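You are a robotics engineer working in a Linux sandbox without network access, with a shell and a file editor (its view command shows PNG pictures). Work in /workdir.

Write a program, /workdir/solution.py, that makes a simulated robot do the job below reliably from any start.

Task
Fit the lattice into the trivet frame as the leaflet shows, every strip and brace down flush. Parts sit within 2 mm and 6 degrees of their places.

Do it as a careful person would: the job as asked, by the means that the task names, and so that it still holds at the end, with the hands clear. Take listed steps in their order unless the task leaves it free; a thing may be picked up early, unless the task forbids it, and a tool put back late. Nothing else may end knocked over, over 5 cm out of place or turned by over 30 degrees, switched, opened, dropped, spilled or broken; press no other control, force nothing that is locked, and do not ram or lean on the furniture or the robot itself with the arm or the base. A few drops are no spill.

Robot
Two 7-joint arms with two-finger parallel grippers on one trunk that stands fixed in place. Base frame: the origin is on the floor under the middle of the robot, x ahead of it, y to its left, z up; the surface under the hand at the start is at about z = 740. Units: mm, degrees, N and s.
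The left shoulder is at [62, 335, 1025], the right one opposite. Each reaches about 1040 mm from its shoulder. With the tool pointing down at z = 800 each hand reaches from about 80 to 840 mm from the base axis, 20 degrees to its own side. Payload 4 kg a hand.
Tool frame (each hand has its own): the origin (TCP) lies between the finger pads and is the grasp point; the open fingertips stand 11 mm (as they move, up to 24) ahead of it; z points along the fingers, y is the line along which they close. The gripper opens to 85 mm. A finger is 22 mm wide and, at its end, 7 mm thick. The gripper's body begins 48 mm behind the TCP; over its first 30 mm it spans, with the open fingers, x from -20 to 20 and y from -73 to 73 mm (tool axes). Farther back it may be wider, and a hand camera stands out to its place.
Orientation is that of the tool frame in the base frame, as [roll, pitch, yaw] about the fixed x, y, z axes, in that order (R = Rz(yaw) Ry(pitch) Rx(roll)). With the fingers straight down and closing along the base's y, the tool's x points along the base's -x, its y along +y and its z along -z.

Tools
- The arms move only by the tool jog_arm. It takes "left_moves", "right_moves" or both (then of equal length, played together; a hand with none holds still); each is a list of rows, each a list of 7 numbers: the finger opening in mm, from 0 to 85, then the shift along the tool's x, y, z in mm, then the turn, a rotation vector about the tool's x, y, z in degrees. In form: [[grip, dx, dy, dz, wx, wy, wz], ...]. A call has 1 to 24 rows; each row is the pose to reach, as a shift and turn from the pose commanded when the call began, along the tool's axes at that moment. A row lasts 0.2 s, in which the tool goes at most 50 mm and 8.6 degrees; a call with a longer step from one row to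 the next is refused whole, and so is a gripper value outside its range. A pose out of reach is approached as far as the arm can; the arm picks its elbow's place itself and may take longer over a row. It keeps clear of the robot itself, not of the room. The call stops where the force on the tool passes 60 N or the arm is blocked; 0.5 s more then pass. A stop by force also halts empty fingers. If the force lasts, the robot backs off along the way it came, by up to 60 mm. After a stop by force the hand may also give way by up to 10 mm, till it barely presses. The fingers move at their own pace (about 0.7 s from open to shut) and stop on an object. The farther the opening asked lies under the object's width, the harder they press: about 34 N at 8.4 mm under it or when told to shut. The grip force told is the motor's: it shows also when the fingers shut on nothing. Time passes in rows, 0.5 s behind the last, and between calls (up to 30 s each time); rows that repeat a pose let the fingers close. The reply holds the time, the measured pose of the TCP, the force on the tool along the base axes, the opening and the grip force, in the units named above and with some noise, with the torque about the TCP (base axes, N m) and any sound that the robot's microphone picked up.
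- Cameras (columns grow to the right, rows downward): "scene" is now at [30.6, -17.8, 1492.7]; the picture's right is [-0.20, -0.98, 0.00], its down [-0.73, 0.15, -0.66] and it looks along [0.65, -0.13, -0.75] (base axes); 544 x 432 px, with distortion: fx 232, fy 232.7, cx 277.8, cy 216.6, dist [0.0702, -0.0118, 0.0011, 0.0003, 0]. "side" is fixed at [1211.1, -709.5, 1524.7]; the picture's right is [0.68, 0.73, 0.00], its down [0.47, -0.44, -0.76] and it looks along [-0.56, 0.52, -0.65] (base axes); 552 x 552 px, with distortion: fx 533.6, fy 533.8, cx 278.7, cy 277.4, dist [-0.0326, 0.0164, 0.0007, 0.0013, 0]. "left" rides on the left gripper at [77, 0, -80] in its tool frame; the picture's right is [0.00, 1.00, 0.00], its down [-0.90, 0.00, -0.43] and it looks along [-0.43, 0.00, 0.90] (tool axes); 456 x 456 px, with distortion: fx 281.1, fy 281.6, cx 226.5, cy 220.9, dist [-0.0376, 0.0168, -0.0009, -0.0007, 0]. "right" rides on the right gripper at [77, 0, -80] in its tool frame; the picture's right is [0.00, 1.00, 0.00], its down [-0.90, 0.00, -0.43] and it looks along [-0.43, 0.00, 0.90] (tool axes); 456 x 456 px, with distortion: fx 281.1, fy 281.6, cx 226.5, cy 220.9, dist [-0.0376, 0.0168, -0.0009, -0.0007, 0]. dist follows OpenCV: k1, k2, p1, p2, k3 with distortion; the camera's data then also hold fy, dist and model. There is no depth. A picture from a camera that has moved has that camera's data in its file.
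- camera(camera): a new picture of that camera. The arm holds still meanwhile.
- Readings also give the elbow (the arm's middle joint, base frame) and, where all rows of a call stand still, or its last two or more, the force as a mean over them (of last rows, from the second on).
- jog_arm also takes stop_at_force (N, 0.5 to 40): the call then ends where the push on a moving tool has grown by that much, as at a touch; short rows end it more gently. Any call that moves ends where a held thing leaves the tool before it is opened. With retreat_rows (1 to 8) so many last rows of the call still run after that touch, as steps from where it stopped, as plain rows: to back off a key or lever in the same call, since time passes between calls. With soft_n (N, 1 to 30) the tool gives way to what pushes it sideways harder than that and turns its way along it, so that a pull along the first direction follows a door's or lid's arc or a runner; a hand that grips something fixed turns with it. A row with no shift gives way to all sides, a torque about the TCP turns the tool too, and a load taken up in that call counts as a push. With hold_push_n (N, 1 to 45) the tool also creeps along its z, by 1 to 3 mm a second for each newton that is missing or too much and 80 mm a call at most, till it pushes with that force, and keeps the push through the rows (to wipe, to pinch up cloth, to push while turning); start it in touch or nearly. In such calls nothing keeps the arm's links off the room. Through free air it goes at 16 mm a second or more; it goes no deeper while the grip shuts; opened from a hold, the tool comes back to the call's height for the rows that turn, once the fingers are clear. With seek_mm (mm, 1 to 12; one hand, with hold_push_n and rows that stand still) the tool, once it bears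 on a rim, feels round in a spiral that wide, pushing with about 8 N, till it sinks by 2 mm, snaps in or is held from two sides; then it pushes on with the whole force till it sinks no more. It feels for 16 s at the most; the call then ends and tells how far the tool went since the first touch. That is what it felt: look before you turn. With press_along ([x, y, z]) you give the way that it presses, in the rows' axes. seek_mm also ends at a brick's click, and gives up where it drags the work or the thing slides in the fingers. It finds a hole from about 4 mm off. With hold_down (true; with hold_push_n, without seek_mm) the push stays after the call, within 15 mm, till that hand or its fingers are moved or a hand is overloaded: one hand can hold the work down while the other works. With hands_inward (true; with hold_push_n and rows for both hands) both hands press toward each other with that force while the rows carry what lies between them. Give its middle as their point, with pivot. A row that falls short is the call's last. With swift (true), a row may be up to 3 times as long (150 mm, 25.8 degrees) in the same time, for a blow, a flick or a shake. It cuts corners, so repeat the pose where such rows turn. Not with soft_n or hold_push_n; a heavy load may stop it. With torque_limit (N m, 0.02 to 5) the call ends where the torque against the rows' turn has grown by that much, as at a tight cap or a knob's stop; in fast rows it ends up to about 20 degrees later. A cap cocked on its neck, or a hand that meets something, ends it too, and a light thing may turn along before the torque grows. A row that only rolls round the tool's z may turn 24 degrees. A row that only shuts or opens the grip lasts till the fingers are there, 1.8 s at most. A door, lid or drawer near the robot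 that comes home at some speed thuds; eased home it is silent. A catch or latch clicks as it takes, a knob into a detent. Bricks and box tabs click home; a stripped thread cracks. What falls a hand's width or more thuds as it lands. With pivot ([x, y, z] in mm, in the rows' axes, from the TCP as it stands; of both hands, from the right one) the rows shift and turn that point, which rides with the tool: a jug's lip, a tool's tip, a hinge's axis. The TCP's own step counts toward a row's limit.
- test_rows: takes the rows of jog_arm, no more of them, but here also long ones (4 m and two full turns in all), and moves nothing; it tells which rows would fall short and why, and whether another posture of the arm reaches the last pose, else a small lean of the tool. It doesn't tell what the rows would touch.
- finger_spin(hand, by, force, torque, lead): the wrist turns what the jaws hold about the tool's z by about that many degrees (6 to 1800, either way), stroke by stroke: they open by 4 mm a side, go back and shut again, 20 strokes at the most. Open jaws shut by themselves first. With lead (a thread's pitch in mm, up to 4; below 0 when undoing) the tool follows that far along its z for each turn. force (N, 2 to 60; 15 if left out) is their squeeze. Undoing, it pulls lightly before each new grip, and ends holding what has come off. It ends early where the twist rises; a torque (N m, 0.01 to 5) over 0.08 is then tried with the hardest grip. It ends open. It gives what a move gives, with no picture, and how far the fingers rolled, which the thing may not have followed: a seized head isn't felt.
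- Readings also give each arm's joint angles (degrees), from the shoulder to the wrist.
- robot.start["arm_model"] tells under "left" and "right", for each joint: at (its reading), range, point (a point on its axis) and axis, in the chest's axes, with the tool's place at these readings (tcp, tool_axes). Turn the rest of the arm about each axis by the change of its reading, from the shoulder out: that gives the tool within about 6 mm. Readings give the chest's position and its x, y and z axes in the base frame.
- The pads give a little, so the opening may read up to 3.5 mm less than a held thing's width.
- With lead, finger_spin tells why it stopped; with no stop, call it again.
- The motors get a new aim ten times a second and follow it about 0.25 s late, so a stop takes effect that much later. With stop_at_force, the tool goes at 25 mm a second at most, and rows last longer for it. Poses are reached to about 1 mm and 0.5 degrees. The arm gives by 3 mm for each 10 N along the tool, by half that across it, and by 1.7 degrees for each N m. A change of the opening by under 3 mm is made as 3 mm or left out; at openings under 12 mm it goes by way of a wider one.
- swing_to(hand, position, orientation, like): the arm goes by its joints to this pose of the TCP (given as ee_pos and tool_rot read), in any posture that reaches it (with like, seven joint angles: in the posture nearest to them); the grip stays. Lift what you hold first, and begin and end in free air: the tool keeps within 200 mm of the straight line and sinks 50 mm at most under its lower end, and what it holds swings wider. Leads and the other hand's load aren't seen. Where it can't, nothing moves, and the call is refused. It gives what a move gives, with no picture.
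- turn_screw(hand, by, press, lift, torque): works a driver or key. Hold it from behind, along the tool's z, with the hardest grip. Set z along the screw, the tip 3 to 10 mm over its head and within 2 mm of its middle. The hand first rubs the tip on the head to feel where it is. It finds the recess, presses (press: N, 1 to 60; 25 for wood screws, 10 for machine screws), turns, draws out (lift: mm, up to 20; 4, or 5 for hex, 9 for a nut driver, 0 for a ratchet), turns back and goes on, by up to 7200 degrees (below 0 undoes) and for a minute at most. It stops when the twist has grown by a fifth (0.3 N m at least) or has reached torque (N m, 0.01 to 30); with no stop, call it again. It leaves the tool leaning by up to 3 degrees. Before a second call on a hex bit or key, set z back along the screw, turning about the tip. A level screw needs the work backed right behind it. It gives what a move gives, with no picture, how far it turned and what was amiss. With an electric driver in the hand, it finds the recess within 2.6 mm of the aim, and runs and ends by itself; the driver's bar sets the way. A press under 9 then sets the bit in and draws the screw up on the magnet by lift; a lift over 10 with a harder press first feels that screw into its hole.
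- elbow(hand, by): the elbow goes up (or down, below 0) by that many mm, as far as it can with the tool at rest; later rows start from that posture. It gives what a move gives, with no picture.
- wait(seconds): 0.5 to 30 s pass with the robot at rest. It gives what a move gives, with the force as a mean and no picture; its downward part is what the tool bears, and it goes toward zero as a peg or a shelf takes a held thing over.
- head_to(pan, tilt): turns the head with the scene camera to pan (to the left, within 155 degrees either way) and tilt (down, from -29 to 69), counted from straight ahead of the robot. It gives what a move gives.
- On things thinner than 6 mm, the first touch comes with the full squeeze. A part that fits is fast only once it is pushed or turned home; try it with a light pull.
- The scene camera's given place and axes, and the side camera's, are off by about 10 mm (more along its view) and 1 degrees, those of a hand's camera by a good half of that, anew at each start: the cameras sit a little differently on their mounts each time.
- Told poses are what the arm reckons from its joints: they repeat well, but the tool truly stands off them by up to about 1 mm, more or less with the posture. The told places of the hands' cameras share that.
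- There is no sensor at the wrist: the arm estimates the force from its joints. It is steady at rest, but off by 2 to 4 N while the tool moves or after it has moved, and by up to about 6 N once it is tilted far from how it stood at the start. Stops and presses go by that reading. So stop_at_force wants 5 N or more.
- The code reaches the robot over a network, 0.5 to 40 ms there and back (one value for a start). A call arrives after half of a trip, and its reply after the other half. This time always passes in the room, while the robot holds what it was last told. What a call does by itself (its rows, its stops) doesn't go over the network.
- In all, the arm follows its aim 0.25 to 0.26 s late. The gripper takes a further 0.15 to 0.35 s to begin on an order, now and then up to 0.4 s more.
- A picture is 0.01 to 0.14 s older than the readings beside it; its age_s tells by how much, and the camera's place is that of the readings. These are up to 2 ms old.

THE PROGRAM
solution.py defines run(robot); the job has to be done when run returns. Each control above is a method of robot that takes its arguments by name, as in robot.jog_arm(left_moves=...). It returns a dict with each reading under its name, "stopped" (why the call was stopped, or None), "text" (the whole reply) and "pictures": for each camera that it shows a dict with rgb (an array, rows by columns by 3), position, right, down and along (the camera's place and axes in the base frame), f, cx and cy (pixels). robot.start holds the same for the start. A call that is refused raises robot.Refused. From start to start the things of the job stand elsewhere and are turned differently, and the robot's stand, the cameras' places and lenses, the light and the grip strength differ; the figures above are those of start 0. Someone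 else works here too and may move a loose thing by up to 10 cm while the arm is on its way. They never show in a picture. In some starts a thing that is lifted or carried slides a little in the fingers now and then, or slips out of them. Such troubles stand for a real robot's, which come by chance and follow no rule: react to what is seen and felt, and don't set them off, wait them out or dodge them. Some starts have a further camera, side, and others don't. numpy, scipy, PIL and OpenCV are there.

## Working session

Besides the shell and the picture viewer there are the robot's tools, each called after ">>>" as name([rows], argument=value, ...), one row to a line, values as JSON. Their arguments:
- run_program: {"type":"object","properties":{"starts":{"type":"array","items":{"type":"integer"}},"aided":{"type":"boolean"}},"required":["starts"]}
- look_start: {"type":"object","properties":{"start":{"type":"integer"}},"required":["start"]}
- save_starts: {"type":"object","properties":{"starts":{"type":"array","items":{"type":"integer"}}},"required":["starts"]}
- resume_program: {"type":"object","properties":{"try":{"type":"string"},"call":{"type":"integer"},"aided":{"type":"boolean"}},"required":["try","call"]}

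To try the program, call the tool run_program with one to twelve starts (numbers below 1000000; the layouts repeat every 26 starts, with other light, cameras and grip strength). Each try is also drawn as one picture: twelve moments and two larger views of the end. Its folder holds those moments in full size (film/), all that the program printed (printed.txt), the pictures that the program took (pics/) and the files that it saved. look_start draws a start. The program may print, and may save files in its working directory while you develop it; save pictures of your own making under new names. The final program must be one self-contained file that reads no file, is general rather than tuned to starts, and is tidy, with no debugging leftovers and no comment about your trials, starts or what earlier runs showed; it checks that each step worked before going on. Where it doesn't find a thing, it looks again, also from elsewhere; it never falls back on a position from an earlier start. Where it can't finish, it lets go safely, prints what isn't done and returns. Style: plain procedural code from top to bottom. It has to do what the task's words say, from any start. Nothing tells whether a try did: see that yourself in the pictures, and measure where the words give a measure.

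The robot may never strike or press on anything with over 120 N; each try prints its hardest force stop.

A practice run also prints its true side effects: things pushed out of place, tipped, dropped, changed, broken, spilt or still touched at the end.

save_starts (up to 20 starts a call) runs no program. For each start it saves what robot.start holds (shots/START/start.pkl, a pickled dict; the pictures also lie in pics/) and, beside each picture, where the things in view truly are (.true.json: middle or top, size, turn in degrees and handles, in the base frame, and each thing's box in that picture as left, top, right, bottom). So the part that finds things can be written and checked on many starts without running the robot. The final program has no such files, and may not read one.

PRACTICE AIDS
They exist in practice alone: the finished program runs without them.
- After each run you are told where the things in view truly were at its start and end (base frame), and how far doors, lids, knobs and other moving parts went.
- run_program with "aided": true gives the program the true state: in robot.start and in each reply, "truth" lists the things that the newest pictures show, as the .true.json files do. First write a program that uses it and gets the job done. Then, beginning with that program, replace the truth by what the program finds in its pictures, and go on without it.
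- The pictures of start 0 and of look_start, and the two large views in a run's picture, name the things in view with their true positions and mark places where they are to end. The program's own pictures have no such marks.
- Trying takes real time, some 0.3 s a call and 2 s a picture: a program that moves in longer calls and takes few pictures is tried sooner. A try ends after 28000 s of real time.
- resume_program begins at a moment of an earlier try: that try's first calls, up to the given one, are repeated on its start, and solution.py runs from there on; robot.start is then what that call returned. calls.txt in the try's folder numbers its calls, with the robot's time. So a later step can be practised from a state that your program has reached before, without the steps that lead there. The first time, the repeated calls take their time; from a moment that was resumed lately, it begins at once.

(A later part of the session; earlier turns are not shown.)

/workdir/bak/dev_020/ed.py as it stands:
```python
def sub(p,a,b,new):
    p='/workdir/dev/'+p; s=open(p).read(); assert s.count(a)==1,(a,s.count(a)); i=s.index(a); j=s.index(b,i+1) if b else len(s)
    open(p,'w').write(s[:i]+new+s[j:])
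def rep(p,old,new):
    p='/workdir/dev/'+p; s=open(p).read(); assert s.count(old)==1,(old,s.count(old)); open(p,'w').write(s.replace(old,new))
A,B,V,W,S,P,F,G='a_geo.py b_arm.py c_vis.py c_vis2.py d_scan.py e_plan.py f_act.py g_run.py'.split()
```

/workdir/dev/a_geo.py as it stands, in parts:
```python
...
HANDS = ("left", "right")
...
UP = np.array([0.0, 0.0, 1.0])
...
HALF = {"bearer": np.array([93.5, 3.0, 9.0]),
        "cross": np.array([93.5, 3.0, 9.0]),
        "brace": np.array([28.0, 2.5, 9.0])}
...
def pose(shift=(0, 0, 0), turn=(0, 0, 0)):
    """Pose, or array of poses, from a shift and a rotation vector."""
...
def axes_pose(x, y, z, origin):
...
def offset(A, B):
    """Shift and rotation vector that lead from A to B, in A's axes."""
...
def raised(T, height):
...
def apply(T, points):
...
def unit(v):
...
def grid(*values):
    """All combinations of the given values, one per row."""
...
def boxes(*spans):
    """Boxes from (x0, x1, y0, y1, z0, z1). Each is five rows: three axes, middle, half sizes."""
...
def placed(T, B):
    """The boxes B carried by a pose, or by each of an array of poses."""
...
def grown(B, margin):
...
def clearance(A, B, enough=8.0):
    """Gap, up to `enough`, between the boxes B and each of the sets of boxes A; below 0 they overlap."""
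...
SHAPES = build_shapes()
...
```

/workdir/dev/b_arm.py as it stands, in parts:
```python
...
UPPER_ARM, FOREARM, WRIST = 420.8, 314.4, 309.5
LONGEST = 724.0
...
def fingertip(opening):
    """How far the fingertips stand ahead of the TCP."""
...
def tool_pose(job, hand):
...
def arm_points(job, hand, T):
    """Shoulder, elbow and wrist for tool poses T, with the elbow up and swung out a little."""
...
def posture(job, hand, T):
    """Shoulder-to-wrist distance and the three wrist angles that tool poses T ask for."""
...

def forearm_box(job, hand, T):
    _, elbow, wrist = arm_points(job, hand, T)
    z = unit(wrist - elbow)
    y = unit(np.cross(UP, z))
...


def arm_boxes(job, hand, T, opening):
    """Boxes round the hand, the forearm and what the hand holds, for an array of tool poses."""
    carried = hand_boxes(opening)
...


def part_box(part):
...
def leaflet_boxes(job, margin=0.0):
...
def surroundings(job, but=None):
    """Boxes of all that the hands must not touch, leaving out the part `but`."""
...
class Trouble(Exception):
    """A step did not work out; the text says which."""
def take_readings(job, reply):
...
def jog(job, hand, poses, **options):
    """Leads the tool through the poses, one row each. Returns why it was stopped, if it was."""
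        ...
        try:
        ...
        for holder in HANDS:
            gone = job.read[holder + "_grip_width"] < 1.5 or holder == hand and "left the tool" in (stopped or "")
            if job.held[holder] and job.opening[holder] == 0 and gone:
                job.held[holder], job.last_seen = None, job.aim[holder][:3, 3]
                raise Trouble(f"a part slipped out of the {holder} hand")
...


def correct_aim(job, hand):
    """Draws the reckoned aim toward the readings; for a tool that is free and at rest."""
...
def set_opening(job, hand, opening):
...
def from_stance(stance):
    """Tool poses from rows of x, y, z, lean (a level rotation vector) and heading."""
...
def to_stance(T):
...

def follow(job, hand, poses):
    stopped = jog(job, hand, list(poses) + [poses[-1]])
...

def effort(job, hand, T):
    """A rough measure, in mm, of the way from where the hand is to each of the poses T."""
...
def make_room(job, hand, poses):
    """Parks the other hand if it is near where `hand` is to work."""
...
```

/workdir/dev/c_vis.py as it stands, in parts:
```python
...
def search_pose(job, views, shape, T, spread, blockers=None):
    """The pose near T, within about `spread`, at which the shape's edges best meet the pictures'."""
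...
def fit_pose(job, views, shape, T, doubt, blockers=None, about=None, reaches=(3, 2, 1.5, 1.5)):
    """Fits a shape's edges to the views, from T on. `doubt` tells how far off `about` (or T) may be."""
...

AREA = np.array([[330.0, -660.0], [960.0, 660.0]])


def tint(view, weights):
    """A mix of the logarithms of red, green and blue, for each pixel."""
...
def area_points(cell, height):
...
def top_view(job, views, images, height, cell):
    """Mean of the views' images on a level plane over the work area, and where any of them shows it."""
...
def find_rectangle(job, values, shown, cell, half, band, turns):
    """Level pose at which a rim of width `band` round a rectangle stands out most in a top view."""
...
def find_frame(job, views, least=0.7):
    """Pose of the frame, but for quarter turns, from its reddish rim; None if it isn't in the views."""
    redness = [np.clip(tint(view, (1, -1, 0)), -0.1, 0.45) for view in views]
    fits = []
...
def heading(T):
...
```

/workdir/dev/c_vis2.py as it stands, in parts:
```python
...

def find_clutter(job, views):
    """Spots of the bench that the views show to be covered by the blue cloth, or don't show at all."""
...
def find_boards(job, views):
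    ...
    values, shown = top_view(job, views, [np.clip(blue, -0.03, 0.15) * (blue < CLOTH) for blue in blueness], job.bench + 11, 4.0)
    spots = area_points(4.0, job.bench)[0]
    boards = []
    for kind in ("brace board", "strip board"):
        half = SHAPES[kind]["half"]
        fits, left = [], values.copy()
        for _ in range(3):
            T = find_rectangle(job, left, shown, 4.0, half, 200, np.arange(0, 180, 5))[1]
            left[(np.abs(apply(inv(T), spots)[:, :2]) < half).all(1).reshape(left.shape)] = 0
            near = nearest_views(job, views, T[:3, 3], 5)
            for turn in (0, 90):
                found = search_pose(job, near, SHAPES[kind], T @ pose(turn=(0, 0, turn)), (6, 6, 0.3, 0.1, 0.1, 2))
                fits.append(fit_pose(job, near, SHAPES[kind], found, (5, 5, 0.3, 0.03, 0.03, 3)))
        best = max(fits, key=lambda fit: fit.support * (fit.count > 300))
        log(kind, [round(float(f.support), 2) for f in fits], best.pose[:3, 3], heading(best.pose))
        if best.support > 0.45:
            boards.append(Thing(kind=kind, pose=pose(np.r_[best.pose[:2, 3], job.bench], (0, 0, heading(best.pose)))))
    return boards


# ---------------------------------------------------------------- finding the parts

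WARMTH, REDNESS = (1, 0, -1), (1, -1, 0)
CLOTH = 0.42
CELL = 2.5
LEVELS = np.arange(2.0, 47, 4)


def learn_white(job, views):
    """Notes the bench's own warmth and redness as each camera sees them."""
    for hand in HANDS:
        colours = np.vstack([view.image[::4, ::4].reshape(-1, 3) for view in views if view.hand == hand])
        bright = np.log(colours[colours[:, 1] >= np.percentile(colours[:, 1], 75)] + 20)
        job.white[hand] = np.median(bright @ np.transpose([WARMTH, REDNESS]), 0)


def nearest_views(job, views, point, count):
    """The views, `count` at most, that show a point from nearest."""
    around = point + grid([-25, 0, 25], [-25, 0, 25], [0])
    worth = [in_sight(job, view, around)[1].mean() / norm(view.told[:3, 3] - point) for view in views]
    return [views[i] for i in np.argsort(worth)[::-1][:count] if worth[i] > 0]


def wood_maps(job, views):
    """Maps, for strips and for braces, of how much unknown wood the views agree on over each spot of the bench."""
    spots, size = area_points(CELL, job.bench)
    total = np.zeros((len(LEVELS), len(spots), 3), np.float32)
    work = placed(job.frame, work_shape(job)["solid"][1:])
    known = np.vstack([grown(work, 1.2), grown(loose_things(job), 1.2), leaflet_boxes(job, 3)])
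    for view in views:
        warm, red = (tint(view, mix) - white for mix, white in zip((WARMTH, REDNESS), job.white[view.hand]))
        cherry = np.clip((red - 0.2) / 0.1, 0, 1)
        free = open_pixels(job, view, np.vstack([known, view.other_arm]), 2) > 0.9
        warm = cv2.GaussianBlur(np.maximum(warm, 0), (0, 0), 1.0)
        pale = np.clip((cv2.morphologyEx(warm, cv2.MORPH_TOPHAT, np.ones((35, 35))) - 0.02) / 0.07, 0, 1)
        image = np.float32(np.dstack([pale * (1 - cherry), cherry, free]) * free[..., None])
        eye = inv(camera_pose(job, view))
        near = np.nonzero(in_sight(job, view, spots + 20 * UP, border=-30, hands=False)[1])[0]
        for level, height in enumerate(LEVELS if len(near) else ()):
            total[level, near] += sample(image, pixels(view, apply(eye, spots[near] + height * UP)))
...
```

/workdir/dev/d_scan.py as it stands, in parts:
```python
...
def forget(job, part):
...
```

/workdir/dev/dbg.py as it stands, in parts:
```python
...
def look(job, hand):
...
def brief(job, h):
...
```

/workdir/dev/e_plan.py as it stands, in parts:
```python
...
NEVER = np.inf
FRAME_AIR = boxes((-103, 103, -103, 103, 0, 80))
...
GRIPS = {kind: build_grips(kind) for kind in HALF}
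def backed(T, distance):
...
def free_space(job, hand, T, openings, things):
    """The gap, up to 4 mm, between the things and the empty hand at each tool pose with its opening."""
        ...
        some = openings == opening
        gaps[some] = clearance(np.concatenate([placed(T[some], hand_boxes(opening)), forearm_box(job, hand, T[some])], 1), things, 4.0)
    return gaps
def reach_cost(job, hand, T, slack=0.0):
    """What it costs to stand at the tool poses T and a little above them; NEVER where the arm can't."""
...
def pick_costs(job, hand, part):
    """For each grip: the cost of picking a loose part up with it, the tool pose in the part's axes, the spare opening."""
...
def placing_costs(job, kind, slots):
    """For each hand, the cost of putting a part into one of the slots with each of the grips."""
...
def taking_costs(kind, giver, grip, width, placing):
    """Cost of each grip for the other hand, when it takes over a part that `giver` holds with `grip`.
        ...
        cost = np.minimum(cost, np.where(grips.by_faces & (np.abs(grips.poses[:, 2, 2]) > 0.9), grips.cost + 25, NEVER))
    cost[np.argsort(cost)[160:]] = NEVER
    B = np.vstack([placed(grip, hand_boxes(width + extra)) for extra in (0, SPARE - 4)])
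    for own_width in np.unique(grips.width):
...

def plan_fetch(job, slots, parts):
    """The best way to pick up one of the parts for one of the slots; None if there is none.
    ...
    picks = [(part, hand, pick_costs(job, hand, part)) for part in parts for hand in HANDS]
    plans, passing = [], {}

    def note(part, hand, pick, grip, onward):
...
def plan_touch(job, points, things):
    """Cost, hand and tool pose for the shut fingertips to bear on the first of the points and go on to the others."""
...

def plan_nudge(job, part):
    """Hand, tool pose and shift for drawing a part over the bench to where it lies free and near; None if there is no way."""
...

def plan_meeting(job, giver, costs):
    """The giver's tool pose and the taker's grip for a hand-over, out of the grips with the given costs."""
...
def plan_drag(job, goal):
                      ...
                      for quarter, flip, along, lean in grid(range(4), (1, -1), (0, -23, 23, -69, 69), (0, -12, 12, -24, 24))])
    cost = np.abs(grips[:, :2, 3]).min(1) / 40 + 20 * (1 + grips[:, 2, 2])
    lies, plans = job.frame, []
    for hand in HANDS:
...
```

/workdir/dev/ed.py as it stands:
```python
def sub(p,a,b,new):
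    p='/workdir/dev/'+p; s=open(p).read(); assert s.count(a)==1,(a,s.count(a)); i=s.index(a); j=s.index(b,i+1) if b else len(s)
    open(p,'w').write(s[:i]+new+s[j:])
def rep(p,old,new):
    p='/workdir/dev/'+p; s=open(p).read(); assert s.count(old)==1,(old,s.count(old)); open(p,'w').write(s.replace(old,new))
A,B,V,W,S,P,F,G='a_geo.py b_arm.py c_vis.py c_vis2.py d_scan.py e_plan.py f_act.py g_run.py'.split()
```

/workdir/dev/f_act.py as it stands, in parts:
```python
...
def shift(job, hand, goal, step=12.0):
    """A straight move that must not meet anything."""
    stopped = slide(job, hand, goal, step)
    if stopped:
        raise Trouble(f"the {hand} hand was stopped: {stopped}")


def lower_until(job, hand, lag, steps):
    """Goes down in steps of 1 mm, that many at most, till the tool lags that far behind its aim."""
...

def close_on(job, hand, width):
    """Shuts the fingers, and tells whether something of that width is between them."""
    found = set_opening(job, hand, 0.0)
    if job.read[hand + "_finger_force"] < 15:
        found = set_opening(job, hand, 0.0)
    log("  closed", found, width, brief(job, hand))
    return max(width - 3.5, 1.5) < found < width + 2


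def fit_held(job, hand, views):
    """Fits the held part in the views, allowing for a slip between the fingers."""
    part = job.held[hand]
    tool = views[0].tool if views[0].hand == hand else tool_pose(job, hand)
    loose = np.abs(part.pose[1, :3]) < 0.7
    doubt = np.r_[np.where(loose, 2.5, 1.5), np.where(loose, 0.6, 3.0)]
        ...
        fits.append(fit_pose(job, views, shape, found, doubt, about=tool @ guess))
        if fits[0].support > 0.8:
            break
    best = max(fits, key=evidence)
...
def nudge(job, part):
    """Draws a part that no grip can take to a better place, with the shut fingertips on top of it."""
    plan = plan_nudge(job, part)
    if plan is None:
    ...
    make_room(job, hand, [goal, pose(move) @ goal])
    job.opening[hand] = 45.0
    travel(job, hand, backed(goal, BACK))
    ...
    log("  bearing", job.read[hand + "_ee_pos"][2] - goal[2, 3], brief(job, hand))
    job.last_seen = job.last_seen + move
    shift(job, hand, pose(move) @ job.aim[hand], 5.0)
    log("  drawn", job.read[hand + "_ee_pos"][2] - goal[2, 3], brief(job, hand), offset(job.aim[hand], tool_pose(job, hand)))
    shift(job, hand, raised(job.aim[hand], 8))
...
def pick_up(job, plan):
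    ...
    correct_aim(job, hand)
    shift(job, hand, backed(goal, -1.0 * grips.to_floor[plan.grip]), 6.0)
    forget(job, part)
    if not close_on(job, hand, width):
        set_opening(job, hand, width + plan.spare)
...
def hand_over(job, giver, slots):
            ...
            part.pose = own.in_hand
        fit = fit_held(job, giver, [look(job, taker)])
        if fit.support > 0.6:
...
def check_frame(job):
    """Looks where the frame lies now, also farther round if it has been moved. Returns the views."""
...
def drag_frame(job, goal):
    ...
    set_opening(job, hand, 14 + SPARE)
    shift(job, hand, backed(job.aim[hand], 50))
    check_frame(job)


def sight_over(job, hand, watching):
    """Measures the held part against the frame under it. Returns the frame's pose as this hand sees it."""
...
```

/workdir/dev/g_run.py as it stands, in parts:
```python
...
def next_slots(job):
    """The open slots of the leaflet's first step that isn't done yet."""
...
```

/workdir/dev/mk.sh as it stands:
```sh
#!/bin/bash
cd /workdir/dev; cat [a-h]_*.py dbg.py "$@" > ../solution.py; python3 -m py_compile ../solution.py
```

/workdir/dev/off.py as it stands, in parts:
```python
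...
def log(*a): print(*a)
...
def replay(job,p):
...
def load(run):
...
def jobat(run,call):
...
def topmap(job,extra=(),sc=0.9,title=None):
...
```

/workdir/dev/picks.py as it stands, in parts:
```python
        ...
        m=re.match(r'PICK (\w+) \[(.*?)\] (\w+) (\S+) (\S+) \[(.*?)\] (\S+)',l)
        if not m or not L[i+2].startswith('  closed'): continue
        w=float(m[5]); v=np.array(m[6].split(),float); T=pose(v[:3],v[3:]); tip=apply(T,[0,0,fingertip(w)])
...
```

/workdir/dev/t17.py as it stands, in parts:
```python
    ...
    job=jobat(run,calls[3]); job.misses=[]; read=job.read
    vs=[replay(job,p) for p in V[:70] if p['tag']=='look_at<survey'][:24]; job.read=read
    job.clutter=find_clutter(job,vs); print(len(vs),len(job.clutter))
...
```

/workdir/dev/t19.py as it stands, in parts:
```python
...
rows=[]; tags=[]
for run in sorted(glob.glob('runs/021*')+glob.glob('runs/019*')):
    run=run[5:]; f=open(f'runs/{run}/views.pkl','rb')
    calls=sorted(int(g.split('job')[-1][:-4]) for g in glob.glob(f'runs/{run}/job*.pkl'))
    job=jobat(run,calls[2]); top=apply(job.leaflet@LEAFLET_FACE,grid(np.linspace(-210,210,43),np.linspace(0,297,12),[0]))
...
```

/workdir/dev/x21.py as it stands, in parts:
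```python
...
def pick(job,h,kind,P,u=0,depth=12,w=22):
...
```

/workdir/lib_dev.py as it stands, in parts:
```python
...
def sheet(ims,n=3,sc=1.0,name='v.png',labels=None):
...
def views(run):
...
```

View /workdir/v.png

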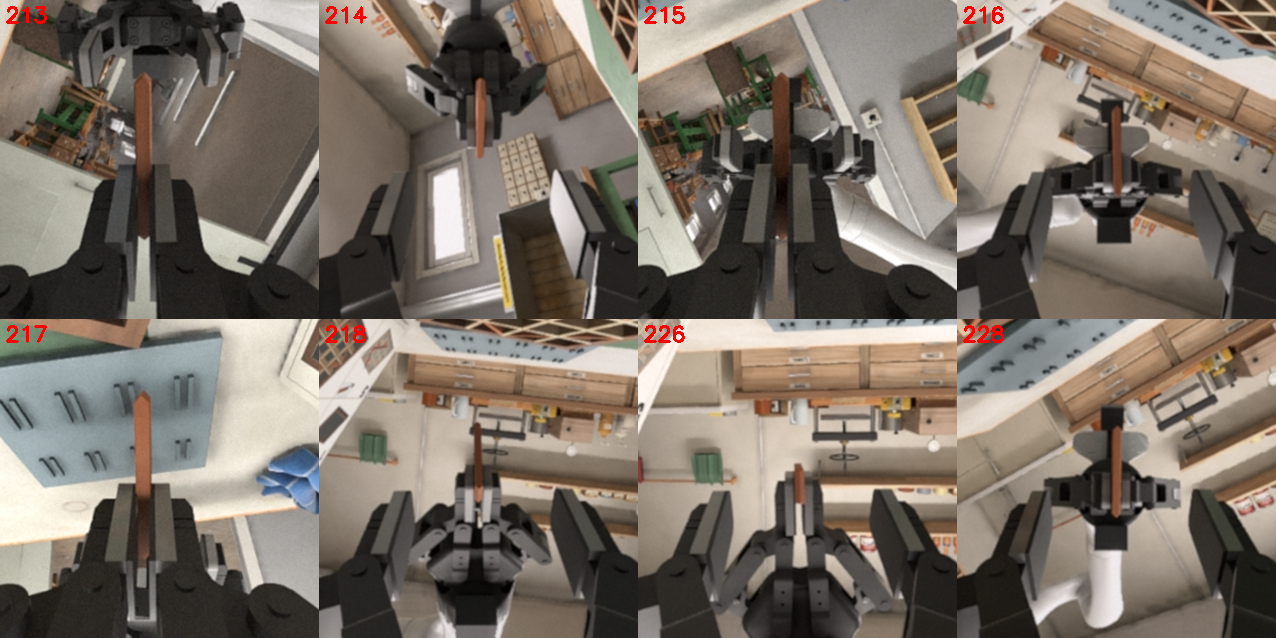

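```bash
cd /workdir; export OMP_NUM_THREADS=1; cp -r dev bak/dev_021; python3 - <<'E'
exec(open('dev/ed.py').read())
# --- arm links, elbow
sub(B,'def forearm_box(','def arm_boxes(','''def link_boxes(job, hand, T):
    """Boxes round the forearm and the upper arm."""
    shoulder, elbow, wrist = arm_points(job, hand, T)
    links = []
    for end, length in ((wrist, FOREARM + 40), (shoulder, UPPER_ARM - 80)):
        z = unit(end - elbow)
        y = unit(np.cross(UP, z))
        links.append(placed(axes_pose(np.cross(y, z), y, z, elbow), boxes((-50, 50, -50, 50, -50, length))))
    return np.concatenate(links, -3)


''')
for f in (B,P):
    s=open('dev/'+f).read().replace('forearm_box(','link_boxes('); open('dev/'+f,'w').write(s)
rep(B,'round the hand, the forearm and what','round the hand, the arm and what')
rep(B,'''            gone = job.read[holder + "_grip_width"] < 1.5 or holder == hand and "left the tool" in (stopped or "")
            if job.held[holder] and job.opening[holder] == 0 and gone:
''','''            empty = job.read[holder + "_grip_width"] < job.opening[holder] + 1.3
            if job.held[holder] and (empty or holder == hand and "left the tool" in (stopped or "")):
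''')
rep(B,'''        if stopped:
            return stopped
    return None
''','''        if stopped:
            log("STOP", stopped)
            return stopped
    return None
''')
sub(B,'def follow(','def effort(','''def lift_elbow(job, hand):
    """Raises the elbow where it has sagged, so that the upper arm stays clear of the leaflet."""
    sag = arm_points(job, hand, tool_pose(job, hand))[1][2] - job.read[hand + "_elbow"][2]
    if sag > 14:
        before = tool_pose(job, hand), job.read[hand + "_elbow"][2], job.read["clock"]; log("  elbow", hand, round(sag))
        try:
            take_readings(job, job.robot.elbow(hand=hand, by=float(sag)))
        except job.robot.Refused as refusal:
            print(f"The {hand} elbow stays as it is: {refusal}")
        log("    rose", round(job.read[hand + "_elbow"][2] - before[1]), offset(before[0], tool_pose(job, hand)), round(job.read["clock"] - before[2], 1), job.read["stopped"])


def follow(job, hand, poses):
    """Goes along a route through free air; near the leaflet in short stretches, minding the elbow."""
    near = clearance(link_boxes(job, hand, poses), leaflet_boxes(job), 150.0).min() < 150
    for stretch in np.array_split(poses, (len(poses) - 1) // (6 if near else 23) + 1):
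        stopped = jog(job, hand, list(stretch) + [stretch[-1]])
        miss = offset(stretch[-1], tool_pose(job, hand))
        if stopped or norm(miss[:3]) > 6 or norm(miss[3:]) > 3:
            job.aim[hand] = tool_pose(job, hand)
            raise Trouble(f"the {hand} hand did not arrive: {stopped}")
        lift_elbow(job, hand)
    correct_aim(job, hand)


''')
rep(P,'''        elbows = clearance(link_boxes(job, giver, A[None]), link_boxes(job, taker, B), 60.0)[0]
        if min(clearance(giving, things, 25.0).min(), clearance(taking, things, 25.0).min()) > 20 and elbows > 50:
''','''        elbows = clearance(link_boxes(job, giver, A[None]), link_boxes(job, taker, B), 60.0)[0]
        if min(clearance(giving, things, 45.0).min(), clearance(taking, things, 45.0).min()) > 40 and elbows > 50:
''')
# --- fetch planning with extra costs
rep(P,'def plan_fetch(job, slots, parts):','def plan_fetch(job, slots, parts, extra_costs=0.0):')
rep(P,'''    plans, passing = [], {}
''','''    for (_, _, pick), extra in zip(picks, np.repeat(np.broadcast_to(extra_costs, len(parts)), len(HANDS))):
        pick.cost += extra
    picks.sort(key=lambda entry: entry[2].cost.min())
    plans, passing = [], {}
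''')
sub(P,'def plan_nudge(','def plan_meeting(','''def best_place(job, kind, poses, costs):
    """Index of the pose, out of some with the given costs, from which a part would be fetched most easily."""
    slots = [slot for slot in job.slots if slot.kind == kind and not slot.filled]
    parts = [Thing(kind=kind, pose=P, index=i) for i, P in enumerate(poses)]
    plan = plan_fetch(job, slots[:4], parts, costs) if slots and parts else None
    return plan.part.index if plan else 0


def plan_nudge(job, part):
    """Hand, tool pose and two shifts for drawing a part over the bench to where it is easy to take."""
    things, box = surroundings(job, part), grown(part_box(part), -1.5)
    vias, ends = job.random.normal(0, 1, (2, 1500, 3)) * job.random.uniform(20, 140, (1500, 1)) * (1, 1, 0)
    ends += vias
    ways = np.concatenate([np.linspace(0, vias, 9), np.linspace(vias, ends, 9)[1:]])
    gaps = clearance(placed(pose(ways.reshape(-1, 3)), box), things[1:]).reshape(len(ways), -1)
    room = clearance(placed(pose(ends), box), np.vstack([things[1:], placed(job.frame, FRAME_AIR), clutter_boxes(job)]), 28.0)
    above = from_stance(np.c_[part.pose[:3, 3] + ends + 25 * UP, np.zeros((len(ends), 3))])
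    span = np.min([posture(job, hand, above)[0] for hand in HANDS], 0)
    cost = (norm(vias, axis=1) + norm(ends - vias, axis=1)) / 50 - room / 5 + np.maximum(0, span - LONGEST + 20) / 6
    cost += 30 * (gaps.min(0) < min(1.0, gaps[0, 0] - 0.5)) + 3 * (gaps[3:].min(0) < 5) + 30 * (norm(ends, axis=1) < 25)
    top = part.pose[:3, 3] + UP * np.min(HALF[part.kind] / np.maximum(np.abs(part.pose[2, :3]), 1e-3))
    plans = []
    for i in np.argsort(cost)[:200]:
        if len(plans) < 30 and all(norm(ends[i] - ends[other]) > 22 for other, _, _ in plans):
            worth, hand, T = plan_touch(job, top + ways[::4, i], things)
            plans += [(i, hand, T)] * bool(np.isfinite(worth))
    if not plans:
        raise Trouble(f"no hand can get at a {part.kind}")
    some = [i for i, _, _ in plans]
    without = Thing(**dict(vars(job), loose=[other for other in job.loose if other is not part]))
    i, hand, T = plans[best_place(without, part.kind, pose(ends[some]) @ part.pose, cost[some])]
    return hand, T, (vias[i], ends[i])


def clutter_boxes(job):
    return placed(pose(job.clutter), boxes((-8, 8, -8, 8, 0, 50)))[:, 0]


def plan_rest(job, hand):
    """Poses, the best first, for the held part on free spots of the bench, where it is easy to pick up again."""
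    part = job.held[hand]
    up = -part.pose[2, :3]
    axis = 1 + np.abs(up[1:]).argmax()
    roll = 90 * np.round(np.degrees(np.arctan2(up[1], up[2])) / 90)
    spots = grid(np.arange(440, 830, 25), job.frame[1, 3] + np.arange(-525, 526, 25),
                 [job.bench + HALF[part.kind][axis]], [0], [0], np.arange(0, 360, 30))
    P = pose(spots[:, :3], spots[:, 3:]) @ pose(turn=(roll, 0, 0))
    T = P @ inv(part.pose)
    cost = reach_cost(job, hand, T) + effort(job, hand, T) / 300 + np.maximum(0, np.abs(spots[:, 1]) - 330) / 50
    order = np.argsort(cost + 3 * job.random.random(len(cost)))[:np.isfinite(cost).sum()]
    things = np.vstack([surroundings(job)[1:], placed(pose(-job.dragged) @ job.frame, FRAME_AIR), clutter_boxes(job)])
    order = order[clearance(placed(P[order], boxes(np.outer(HALF[part.kind], (-1, 1)))), things, 30.0) > 28][:300]
    order = order[free_space(job, hand, raised(T[order], 8), 85.0, surroundings(job)) > 3][:40]
    return np.roll(P[order], -best_place(job, part.kind, P[order], cost[order]), 0)[:12]


''')
rep(P,'''    cost = np.abs(grips[:, :2, 3]).min(1) / 40 + 20 * (1 + grips[:, 2, 2])
''','''    lever = np.cross(grips[:, :3, 3], unit(offset(job.frame, goal)[:3]))[:, 2]
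    cost = np.abs(lever) / 30 + np.abs(grips[:, :2, 3]).min(1) / 100 + 20 * (1 + grips[:, 2, 2])
''')
# --- acting
sub(F,'def close_on(','def fit_held(','''def close_on(job, hand, width):
    """Shuts the fingers, and tells whether something of that width is between them.

    A part that is taken by its narrow edges gets a light squeeze: a hard one makes it jump out.
    """
    asked = width - 3 if width > 15 else 0.0
    found = set_opening(job, hand, asked)
    if job.read[hand + "_finger_force"] < 10:
        found = set_opening(job, hand, asked)
    log("  closed", found, width, brief(job, hand))
    return max(width - 3.5, asked + 1.5) < found < width + 2


''')
rep(F,'''def fit_held(job, hand, views):
    """Fits the held part in the views, allowing for a slip between the fingers."""''','''def fit_held(job, hand, views, slipped=True):
    """Fits the held part in the views; with `slipped`, also where it may have slid between the fingers."""''')
rep(F,'        if fits[0].support > 0.8:\n','        if fits[0].support > 0.8 or not slipped:\n')
rep(F,'fit = fit_held(job, giver, [look(job, taker)])','fit = fit_held(job, giver, [look(job, taker)], slipped=False)')
sub(F,'    plan = plan_nudge(job, part)','    job.opening[hand] = 45.0','''    hand, goal, moves = plan_nudge(job, part)
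    log("NUDGE", part.kind, part.pose[:3, 3], hand, *moves, to_stance(goal))
    make_room(job, hand, [goal] + [pose(move) @ goal for move in moves])
''')
rep(F,'''    job.last_seen = job.last_seen + move
    shift(job, hand, pose(move) @ job.aim[hand], 5.0)
''','''    job.last_seen, start = job.last_seen + moves[-1], job.aim[hand]
    for move in moves:
        shift(job, hand, pose(move) @ start, 5.0)
''')
rep(F,'''    shift(job, hand, backed(goal, -1.0 * grips.to_floor[plan.grip]), 6.0)
    forget(job, part)
''','''    shift(job, hand, raised(goal, 2.0 * grips.to_floor[plan.grip]), 6.0)
    forget(job, part)
    if grips.to_floor[plan.grip]:
        lower_until(job, hand, 0.7, 5)
        log("  floor", job.aim[hand][2, 3] - goal[2, 3], job.read[hand + "_ee_pos"][2] - goal[2, 3], brief(job, hand))
''')
rep(F,'''    shift(job, hand, backed(job.aim[hand], 50))
    check_frame(job)
''','''    shift(job, hand, backed(job.aim[hand], 50))
    expected = job.frame
    check_frame(job)
    job.dragged = job.dragged + job.frame[:3, 3] - expected[:3, 3]
''')
E
sed -i "s/if not m or not L\[i+2\].startswith('  closed'): continue/L=L\n        if not m: continue\n        while i+2<len(L) and L[i+2].startswith(('  floor','  elbow','    rose','  last')): i+=1\n        if not L[i+2].startswith('  closed'): continue/" dev/picks.py
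bash dev/mk.sh; python3 dev/undef.py | grep -v "unused local"; grep -n "\[:, 7:11\]" dev/f_act.py | cut -c1-60
cat > dev/t16.py <<'E'
exec(open('/workdir/dev/off.py').read()); exec(open('/workdir/dev/mock.py').read())
import re
ims=[]
cases=[('019_start4',812)]
for run in ('021_start6','021_start17','021_start25'):
    L=open(f'runs/{run}/log.txt').read().split('\n')
    c=[int(L[i-1].split()[2]) for i,l in enumerate(L) if l.startswith('NUDGE') and L[i-1].startswith('-- call')]
    cases+=[(run,c[k]) for k in ((0,) if run!='021_start17' else (0,-3))]
for run,call in cases:
    job=jobat(run,call); job.misses=[]; job.clutter=getattr(job,'clutter',np.zeros((0,3))); ex=[]
    slots=next_slots(job)
    for part in job.loose:
        if part.kind!=slots[0].kind: continue
        t=time.time(); p=plan_fetch(job,slots,[part])
        if p and p.cost<45: continue
        h,T,mv=plan_nudge(job,part); P0=part.pose; ex+=[placed(pose(m),part_box(part)) for m in mv]
        part.pose=pose(mv[1])@P0; q=plan_fetch(job,slots,[part]); part.pose=P0
        print(run,call,part.pose[:3,3],p and round(p.cost),h,mv[0].round(),mv[1].round(),'then',q and (round(q.cost),q.hand),round(time.time()-t,1))
    ims.append(topmap(job,ex,0.5))
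sheet(ims,2)
E
python3 dev/t16.py
```

```text
unused ['_JOB', 'build_grips', 'os', 'restore', 'run']
321:    ease = np.minimum(room_in_joints(job, hand, tilts), 
019_start4 812 [758.94 -51.92 742.5 ] None right [ 15. -66.  -0.] [-13. -89.  -0.] then (31, 'right') 4.4
021_start6 646 [679.81 405.19 742.41] None left [-4. 22. -0.] [ 2. 37.  0.] then (51, 'left') 6.9
021_start6 646 [781.32 257.23 742.41] None left [ -4. 165.  -0.] [-37. 195.   0.] then (51, 'left') 5.4
021_start17 358 [ 497.43 -295.58  743.12] None right [ -3. -77.  -0.] [ -31. -152.    0.] then (15, 'right') 9.2
021_start17 852 [774.61 146.06 742.62] None left [ 41. 148.   0.] [-11. 223.   0.] then (43, 'left') 4.2
021_start25 319 [ 817.23 -328.17  757.23] None right [  28. -257.   -0.] [-111. -226.    0.] then (19, 'right') 2.3
```

View /workdir/v.png

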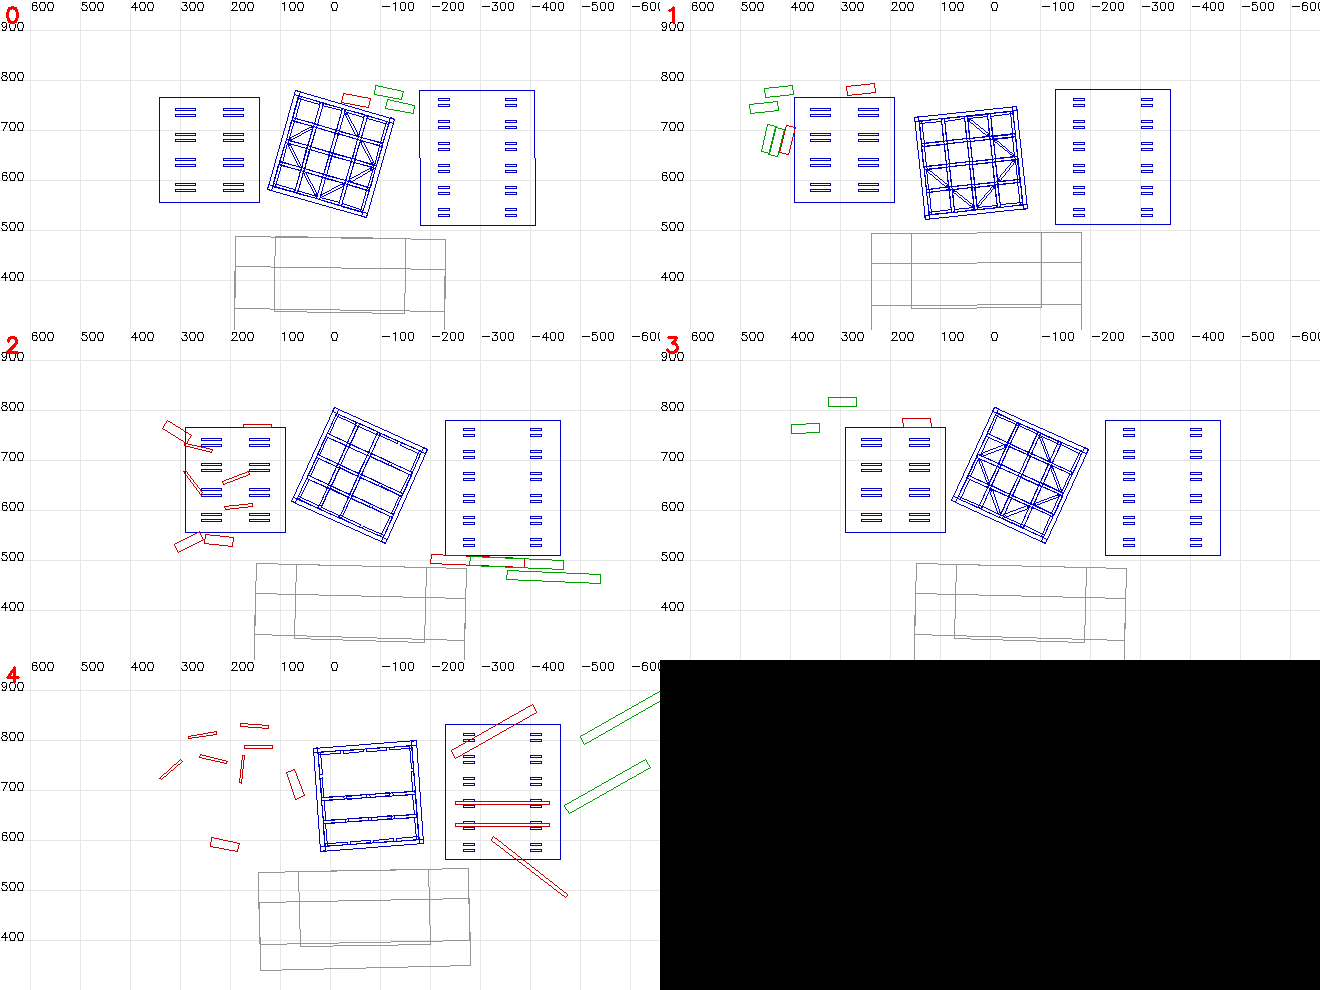

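```bash
cd /workdir; export OMP_NUM_THREADS=1; grep -h "board \[" runs/021_*/log.txt runs/019_start[0135]/log.txt | awk '{print $1,$3,$4,$5,$6,$7,$8}' | paste - - ; cat > dev/t20.py <<'E'
exec(open('/workdir/dev/off.py').read()); exec(open('/workdir/dev/mock.py').read())
job=jobat('021_start6',646); job.misses=[]; slots=next_slots(job); g=GRIPS['brace']
print([s.pose[:2,3] for s in slots])
part=[p for p in job.loose if p.pose[1,3]>400][0]; part.pose=pose((2,37,0))@part.pose
placing=placing_costs(job,'brace',slots); print({h:placing[h].min() for h in HANDS})
pk=pick_costs(job,'left',part)
for i in np.argsort(pk.cost)[:40:2]:
    T=g.poses[i]; print(round(pk.cost[i],1),apply(T,[0,0,fingertip(18)]).round(1),round(np.degrees(np.arcsin(T[0,2]))),taking_costs('brace','left',T,18,placing).min().round(1))
E
python3 dev/t20.py
```

```text
brace [0.78, 0.33, 0.4, 0.41, 0.19, 0.25]	strip [0.33, 0.24, 0.83, 0.41, 0.21, 0.2]
brace [0.4, 0.37, 0.18, 0.22, 0.36, 0.33]	strip [0.76, 0.45, 0.1, 0.06, 0.31, 0.21]
brace [0.27, 0.23, 0.18, 0.19, 0.21, 0.21]	strip [0.8, 0.27, 0.08, 0.04, 0.38, 0.36]
brace [0.74, 0.25, 0.39, 0.39, 0.2, 0.11]	strip [0.33, 0.26, 0.69, 0.31, 0.18, 0.16]
brace [0.62, 0.2, 0.35, 0.33, 0.25, 0.25]	strip [0.32, 0.21, 0.63, 0.45, 0.27, 0.1]
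brace [0.61, 0.27, 0.3, 0.25, 0.07, 0.07]	strip [0.73, 0.26, 0.33, 0.18, 0.13, 0.1]
brace [0.16, 0.17, 0.34, 0.39, 0.08, 0.06]	strip [0.15, 0.15, 0.77, 0.37, 0.05, 0.06]
brace [0.71, 0.31, 0.28, 0.21, 0.43, 0.5]	strip [0.21, 0.21, 0.75, 0.5, 0.2, 0.23]
brace [0.78, 0.33, 0.38, 0.39, 0.21, 0.31]	strip [0.29, 0.13, 0.72, 0.4, 0.17, 0.2]
brace [0.72, 0.28, 0.28, 0.31, 0.4, 0.43]	strip [0.35, 0.19, 0.69, 0.44, 0.22, 0.26]
brace [0.77, 0.29, 0.32, 0.34, 0.18, 0.22]	strip [0.35, 0.21, 0.71, 0.37, 0.22, 0.12]
brace [0.67, 0.31, 0.33, 0.37, 0.16, 0.13]	strip [0.64, 0.39, 0.28, 0.18, 0.04, 0.05]
brace [0.73, 0.33, 0.46, 0.38, 0.18, 0.21]	strip [0.28, 0.23, 0.61, 0.3, 0.23, 0.19]
brace [0.8, 0.3, 0.4, 0.38, 0.36, 0.28]	strip [0.65, 0.42, 0.36, 0.17, 0.06, 0.05]
[array([69., 23.]), array([23., 69.])]
{'left': np.float64(0.0), 'right': np.float64(8.51471784653681)}
1.0 [ 0.  -2.1  0. ] 0 inf
1.6 [ 8.  -2.1  0. ] 0 inf
1.9 [ 0.  -0.8  0. ] -7 inf
2.4 [-16.   -2.1   0. ] 0 inf
2.5 [-8.  -0.8  0. ] 7 inf
2.5 [-8.  -0.8  0. ] -7 inf
3.1 [-16.   -0.8   0. ] 7 inf
3.1 [-16.   -0.8   0. ] -7 inf
3.3 [21.  -2.1  0. ] 0 inf
3.7 [21.  -0.8  0. ] 7 inf
4.0 [0.  0.6 0. ] 14 inf
4.1 [ 8.  -0.5  0. ] 0 inf
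4.2 [-21.   -0.8   0. ] 7 inf
4.6 [8.  0.6 0. ] 14 inf
4.6 [-8.   0.6  0. ] -14 inf
4.7 [ 0.  -0.5  0. ] -7 inf
4.9 [16.  -0.5  0. ] 0 inf
5.2 [16.   0.6  0. ] 14 inf
5.2 [16.   0.6  0. ] -14 inf
5.3 [-8.  -0.5  0. ] 7 inf
```

```bash
cd /workdir; export OMP_NUM_THREADS=1; grep -h "brace board" runs/021_start14/log.txt runs/021_start25/log.txt; cat > dev/t21.py <<'E'
exec(open('/workdir/dev/off.py').read()); exec(open('/workdir/dev/mock.py').read())
ims=[]
for run in ('021_start14','021_start25'):
    V=lib_dev.views(run)[:70]; calls=sorted(int(f.split('job')[-1][:-4]) for f in glob.glob(f'runs/{run}/job*.pkl'))
    job=jobat(run,calls[2]); read=job.read
    vs=[replay(job,p) for p in V if p['tag']=='look_at<survey'][:24]; job.read=read
    blueness=[job.white[v.hand][0]-tint(v,WARMTH) for v in vs]
    values,shown=top_view(job,vs,[np.clip(b,-0.03,0.15)*(b<CLOTH) for b in blueness],job.bench+11,4.0)
    ims.append(cv2.resize(np.uint8(np.clip(values[::-1,::-1]*1300+50,0,255)),None,fx=2,fy=2))
    rgb=np.dstack([top_view(job,vs,[v.image[...,k].copy() for v in vs],job.bench+11,2.0)[0] for k in range(3)])
    ims.append(np.uint8(rgb[::-1,::-1]))
sheet(ims,2)
E
python3 dev/t21.py
```

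```text
brace board [0.4, 0.37, 0.18, 0.22, 0.36, 0.33] [602.59 309.5  739.86] 90.04956625136568
brace board [0.27, 0.23, 0.18, 0.19, 0.21, 0.21] [634.76 310.33 739.55] 90.12014796048959
brace board [0.16, 0.17, 0.34, 0.39, 0.08, 0.06] [ 660.04 -355.59  739.94] 179.98270635308873
```

View /workdir/v.png

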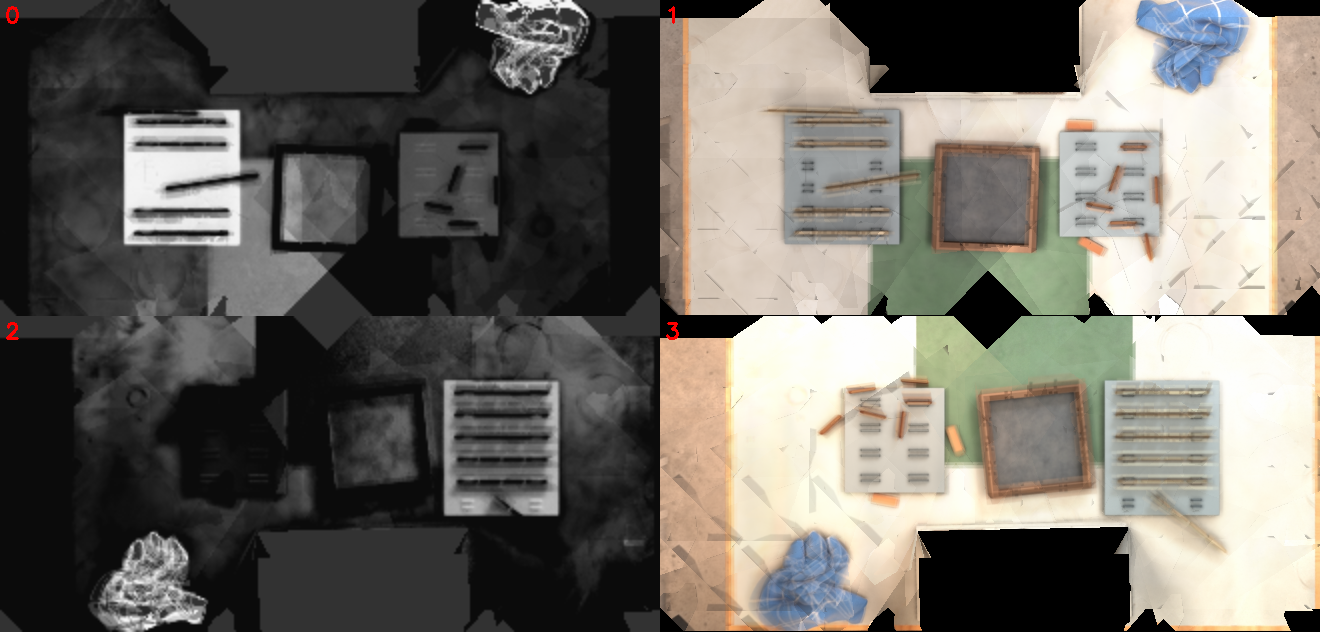

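```bash
cd /workdir; export OMP_NUM_THREADS=1; python3 - <<'E'
exec(open('dev/ed.py').read())
sub(W,'def find_clutter(','    spots = area_points(4.0, job.bench)[0]','''def learn_white(job, views):
    """Notes the bench's own colour as each camera sees it."""
    for hand in HANDS:
        colours = np.vstack([view.image[::4, ::4].reshape(-1, 3) for view in views if view.hand == hand])
        job.white[hand] = np.median(np.log(colours[colours[:, 1] >= np.percentile(colours[:, 1], 75)] + 20), 0)


def shade(job, view, weights):
    """A tint, counted from that of the bench."""
    return tint(view, weights) - np.float32(job.white[view.hand] @ weights)


def find_clutter(job, views):
    """Spots that the views show to be covered by the blue cloth, that they don't show, or that lie far out."""
    cloth = [np.float32(shade(job, view, WARMTH) < -CLOTH) for view in views]
    values, shown = top_view(job, views, cloth, job.bench + 10, 15.0)
    spots = area_points(15.0, job.bench)[0]
    return spots[(values > 0.4).ravel() | (shown == 0).ravel() | (np.abs(spots[:, 1] - job.frame[1, 3]) > 630)]


def board_likeness(job, view):
    """How much each pixel looks like a board: bluer than the bench, or darker and without a colour."""
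    warm, green, light = (shade(job, view, mix) for mix in (WARMTH, GREENNESS, (0, 1, 0)))
    plain = np.clip((0.14 - np.maximum(np.abs(green), warm)) / 0.05, 0, 1) * (warm > -CLOTH)
    return plain * (np.clip(-warm / 0.15, 0, 1) + np.clip(-light / 0.1 - 0.7, 0, 1))


def find_boards(job, views):
    """The blue-grey boards on which the parts come, as far as the views show them."""
    values, shown = top_view(job, views, [board_likeness(job, view) for view in views], job.bench + 11, 4.0)
''')
sub(W,'    spots = area_points(4.0, job.bench)[0]','# ---------------------------------------------------------------- finding the parts','''    spots = area_points(4.0, job.bench)[0]

    def blank(image, T, half):
        image[(np.abs(apply(inv(T), spots)[:, :2]) < half).all(1).reshape(image.shape)] = 0

    blank(values, job.frame, 106)
    boards = []
    for kind in ("strip board", "brace board"):
        half = SHAPES[kind]["half"]
        fits, left = [], values.copy()
        for _ in range(3):
            T = find_rectangle(job, left, shown, 4.0, half, 200, np.arange(0, 180, 5))[1]
            blank(left, T, half)
            near = nearest_views(job, views, T[:3, 3], 5)
            for turn in (0, 90):
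                found = search_pose(job, near, SHAPES[kind], T @ pose(turn=(0, 0, turn)), (6, 6, 0.3, 0.1, 0.1, 2))
                fits.append(fit_pose(job, near, SHAPES[kind], found, (5, 5, 0.3, 0.03, 0.03, 3)))
        best = max(fits, key=lambda fit: fit.support * (fit.count > 300))
        log(kind, [round(float(f.support), 2) for f in fits], best.pose[:3, 3], heading(best.pose))
        if best.support > 0.48:
            boards.append(Thing(kind=kind, pose=pose(np.r_[best.pose[:2, 3], job.bench], (0, 0, heading(best.pose)))))
            blank(values, best.pose, half)
    return boards


''')
s=open('dev/'+W).read()
i=s.rindex('def learn_white('); j=s.index('def nearest_views(')
s=s[:i]+s[j:]
s=s.replace('WARMTH, REDNESS = (1, 0, -1), (1, -1, 0)\nCLOTH = 0.42\n','')
s=s.replace('warm, red = (tint(view, mix) - white for mix, white in zip((WARMTH, REDNESS), job.white[view.hand]))','warm, red = shade(job, view, WARMTH), shade(job, view, REDNESS)')
open('dev/'+W,'w').write(s)
rep(V,'AREA = np.array([[330.0, -660.0], [960.0, 660.0]])\n','AREA = np.array([[330.0, -660.0], [960.0, 660.0]])\nWARMTH, REDNESS, GREENNESS = (1, 0, -1), (1, -1, 0), (-0.5, 1, -0.5)\nCLOTH = 0.42\n')
rep(V,'tint(view, (1, -1, 0))','tint(view, REDNESS)')
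rep(P,'    cost[np.argsort(cost)[160:]] = NEVER\n','')
E
cat > dev/t21.py <<'E'
exec(open('/workdir/dev/off.py').read()); exec(open('/workdir/dev/mock.py').read())
ims=[]; names=[]
out=[]
def log(k,sup,p,h): out.append(f'{k[:5]} {max(sup):.2f} #{int(np.argmax(sup))} next {sorted(sup)[-2]:.2f} {p[:2].round()} {h:.0f}')
for run in sorted(glob.glob('runs/021*')+glob.glob('runs/019*')+glob.glob('runs/018*')+glob.glob('runs/014*')):
    run=run[5:]
    calls=sorted(int(f.split('job')[-1][:-4]) for f in glob.glob(f'runs/{run}/job*.pkl') if f[-5].isdigit())
    try: job=jobat(run,calls[2]) if len(calls)>2 else jobat(run,calls[-1]) if calls else load(run)
    except Exception as e: print(run,e); continue
    f=open(f'runs/{run}/views.pkl','rb'); V=[]
    for k in range(70):
        try: p=pickle.load(f)
        except EOFError: break
        if p['rgb'].ndim<3: p['rgb']=cv2.imdecode(p['rgb'],1)
        V.append(p)
    read=job.read
    vs=[replay(job,p) for p in V if 'survey' in p['tag']][:24]; job.read=read
    if not vs: print(run,'no survey'); continue
    learn_white(job,vs); out.clear(); find_boards(job,vs); print(run,*out,sep=' | ',flush=True)
    values,shown=top_view(job,vs,[board_likeness(job,v) for v in vs],job.bench+11,4.0)
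    ims.append(np.uint8(np.clip(values[::-1,::-1]*120,0,255))); names.append(run[9:])
sheet(ims,4,labels=names)
E
python3 dev/t21.py; python3 dev/t20.py | sed -n '3,22p' | grep -v inf
```

```text
2.4 [-16.   -2.1   0. ] 0 29.4
3.1 [-16.   -0.8   0. ] 7 27.6
3.3 [21.  -2.1  0. ] 0 27.6
3.7 [21.  -0.8  0. ] 7 29.5
4.2 [-21.   -0.8   0. ] 7 26.7
4.9 [16.  -0.5  0. ] 0 29.4
5.2 [16.   0.6  0. ] -14 26.7Traceback (most recent call last):
  File "/workdir/dev/t21.py", line 19, in <module>
    learn_white(job,vs); out.clear(); find_boards(job,vs); print(run,*out,sep=' | ',flush=True)
    ~~~~~~~~~~~^^^^^^^^
  File "/workdir/dev/c_vis2.py", line 23, in learn_white
    job.white[hand] = np.median(np.log(colours[colours[:, 1] >= np.percentile(colours[:, 1], 75)] + 20), 0)
    ^^^^^^^^^
AttributeError: 'types.SimpleNamespace' object has no attribute 'white'
```

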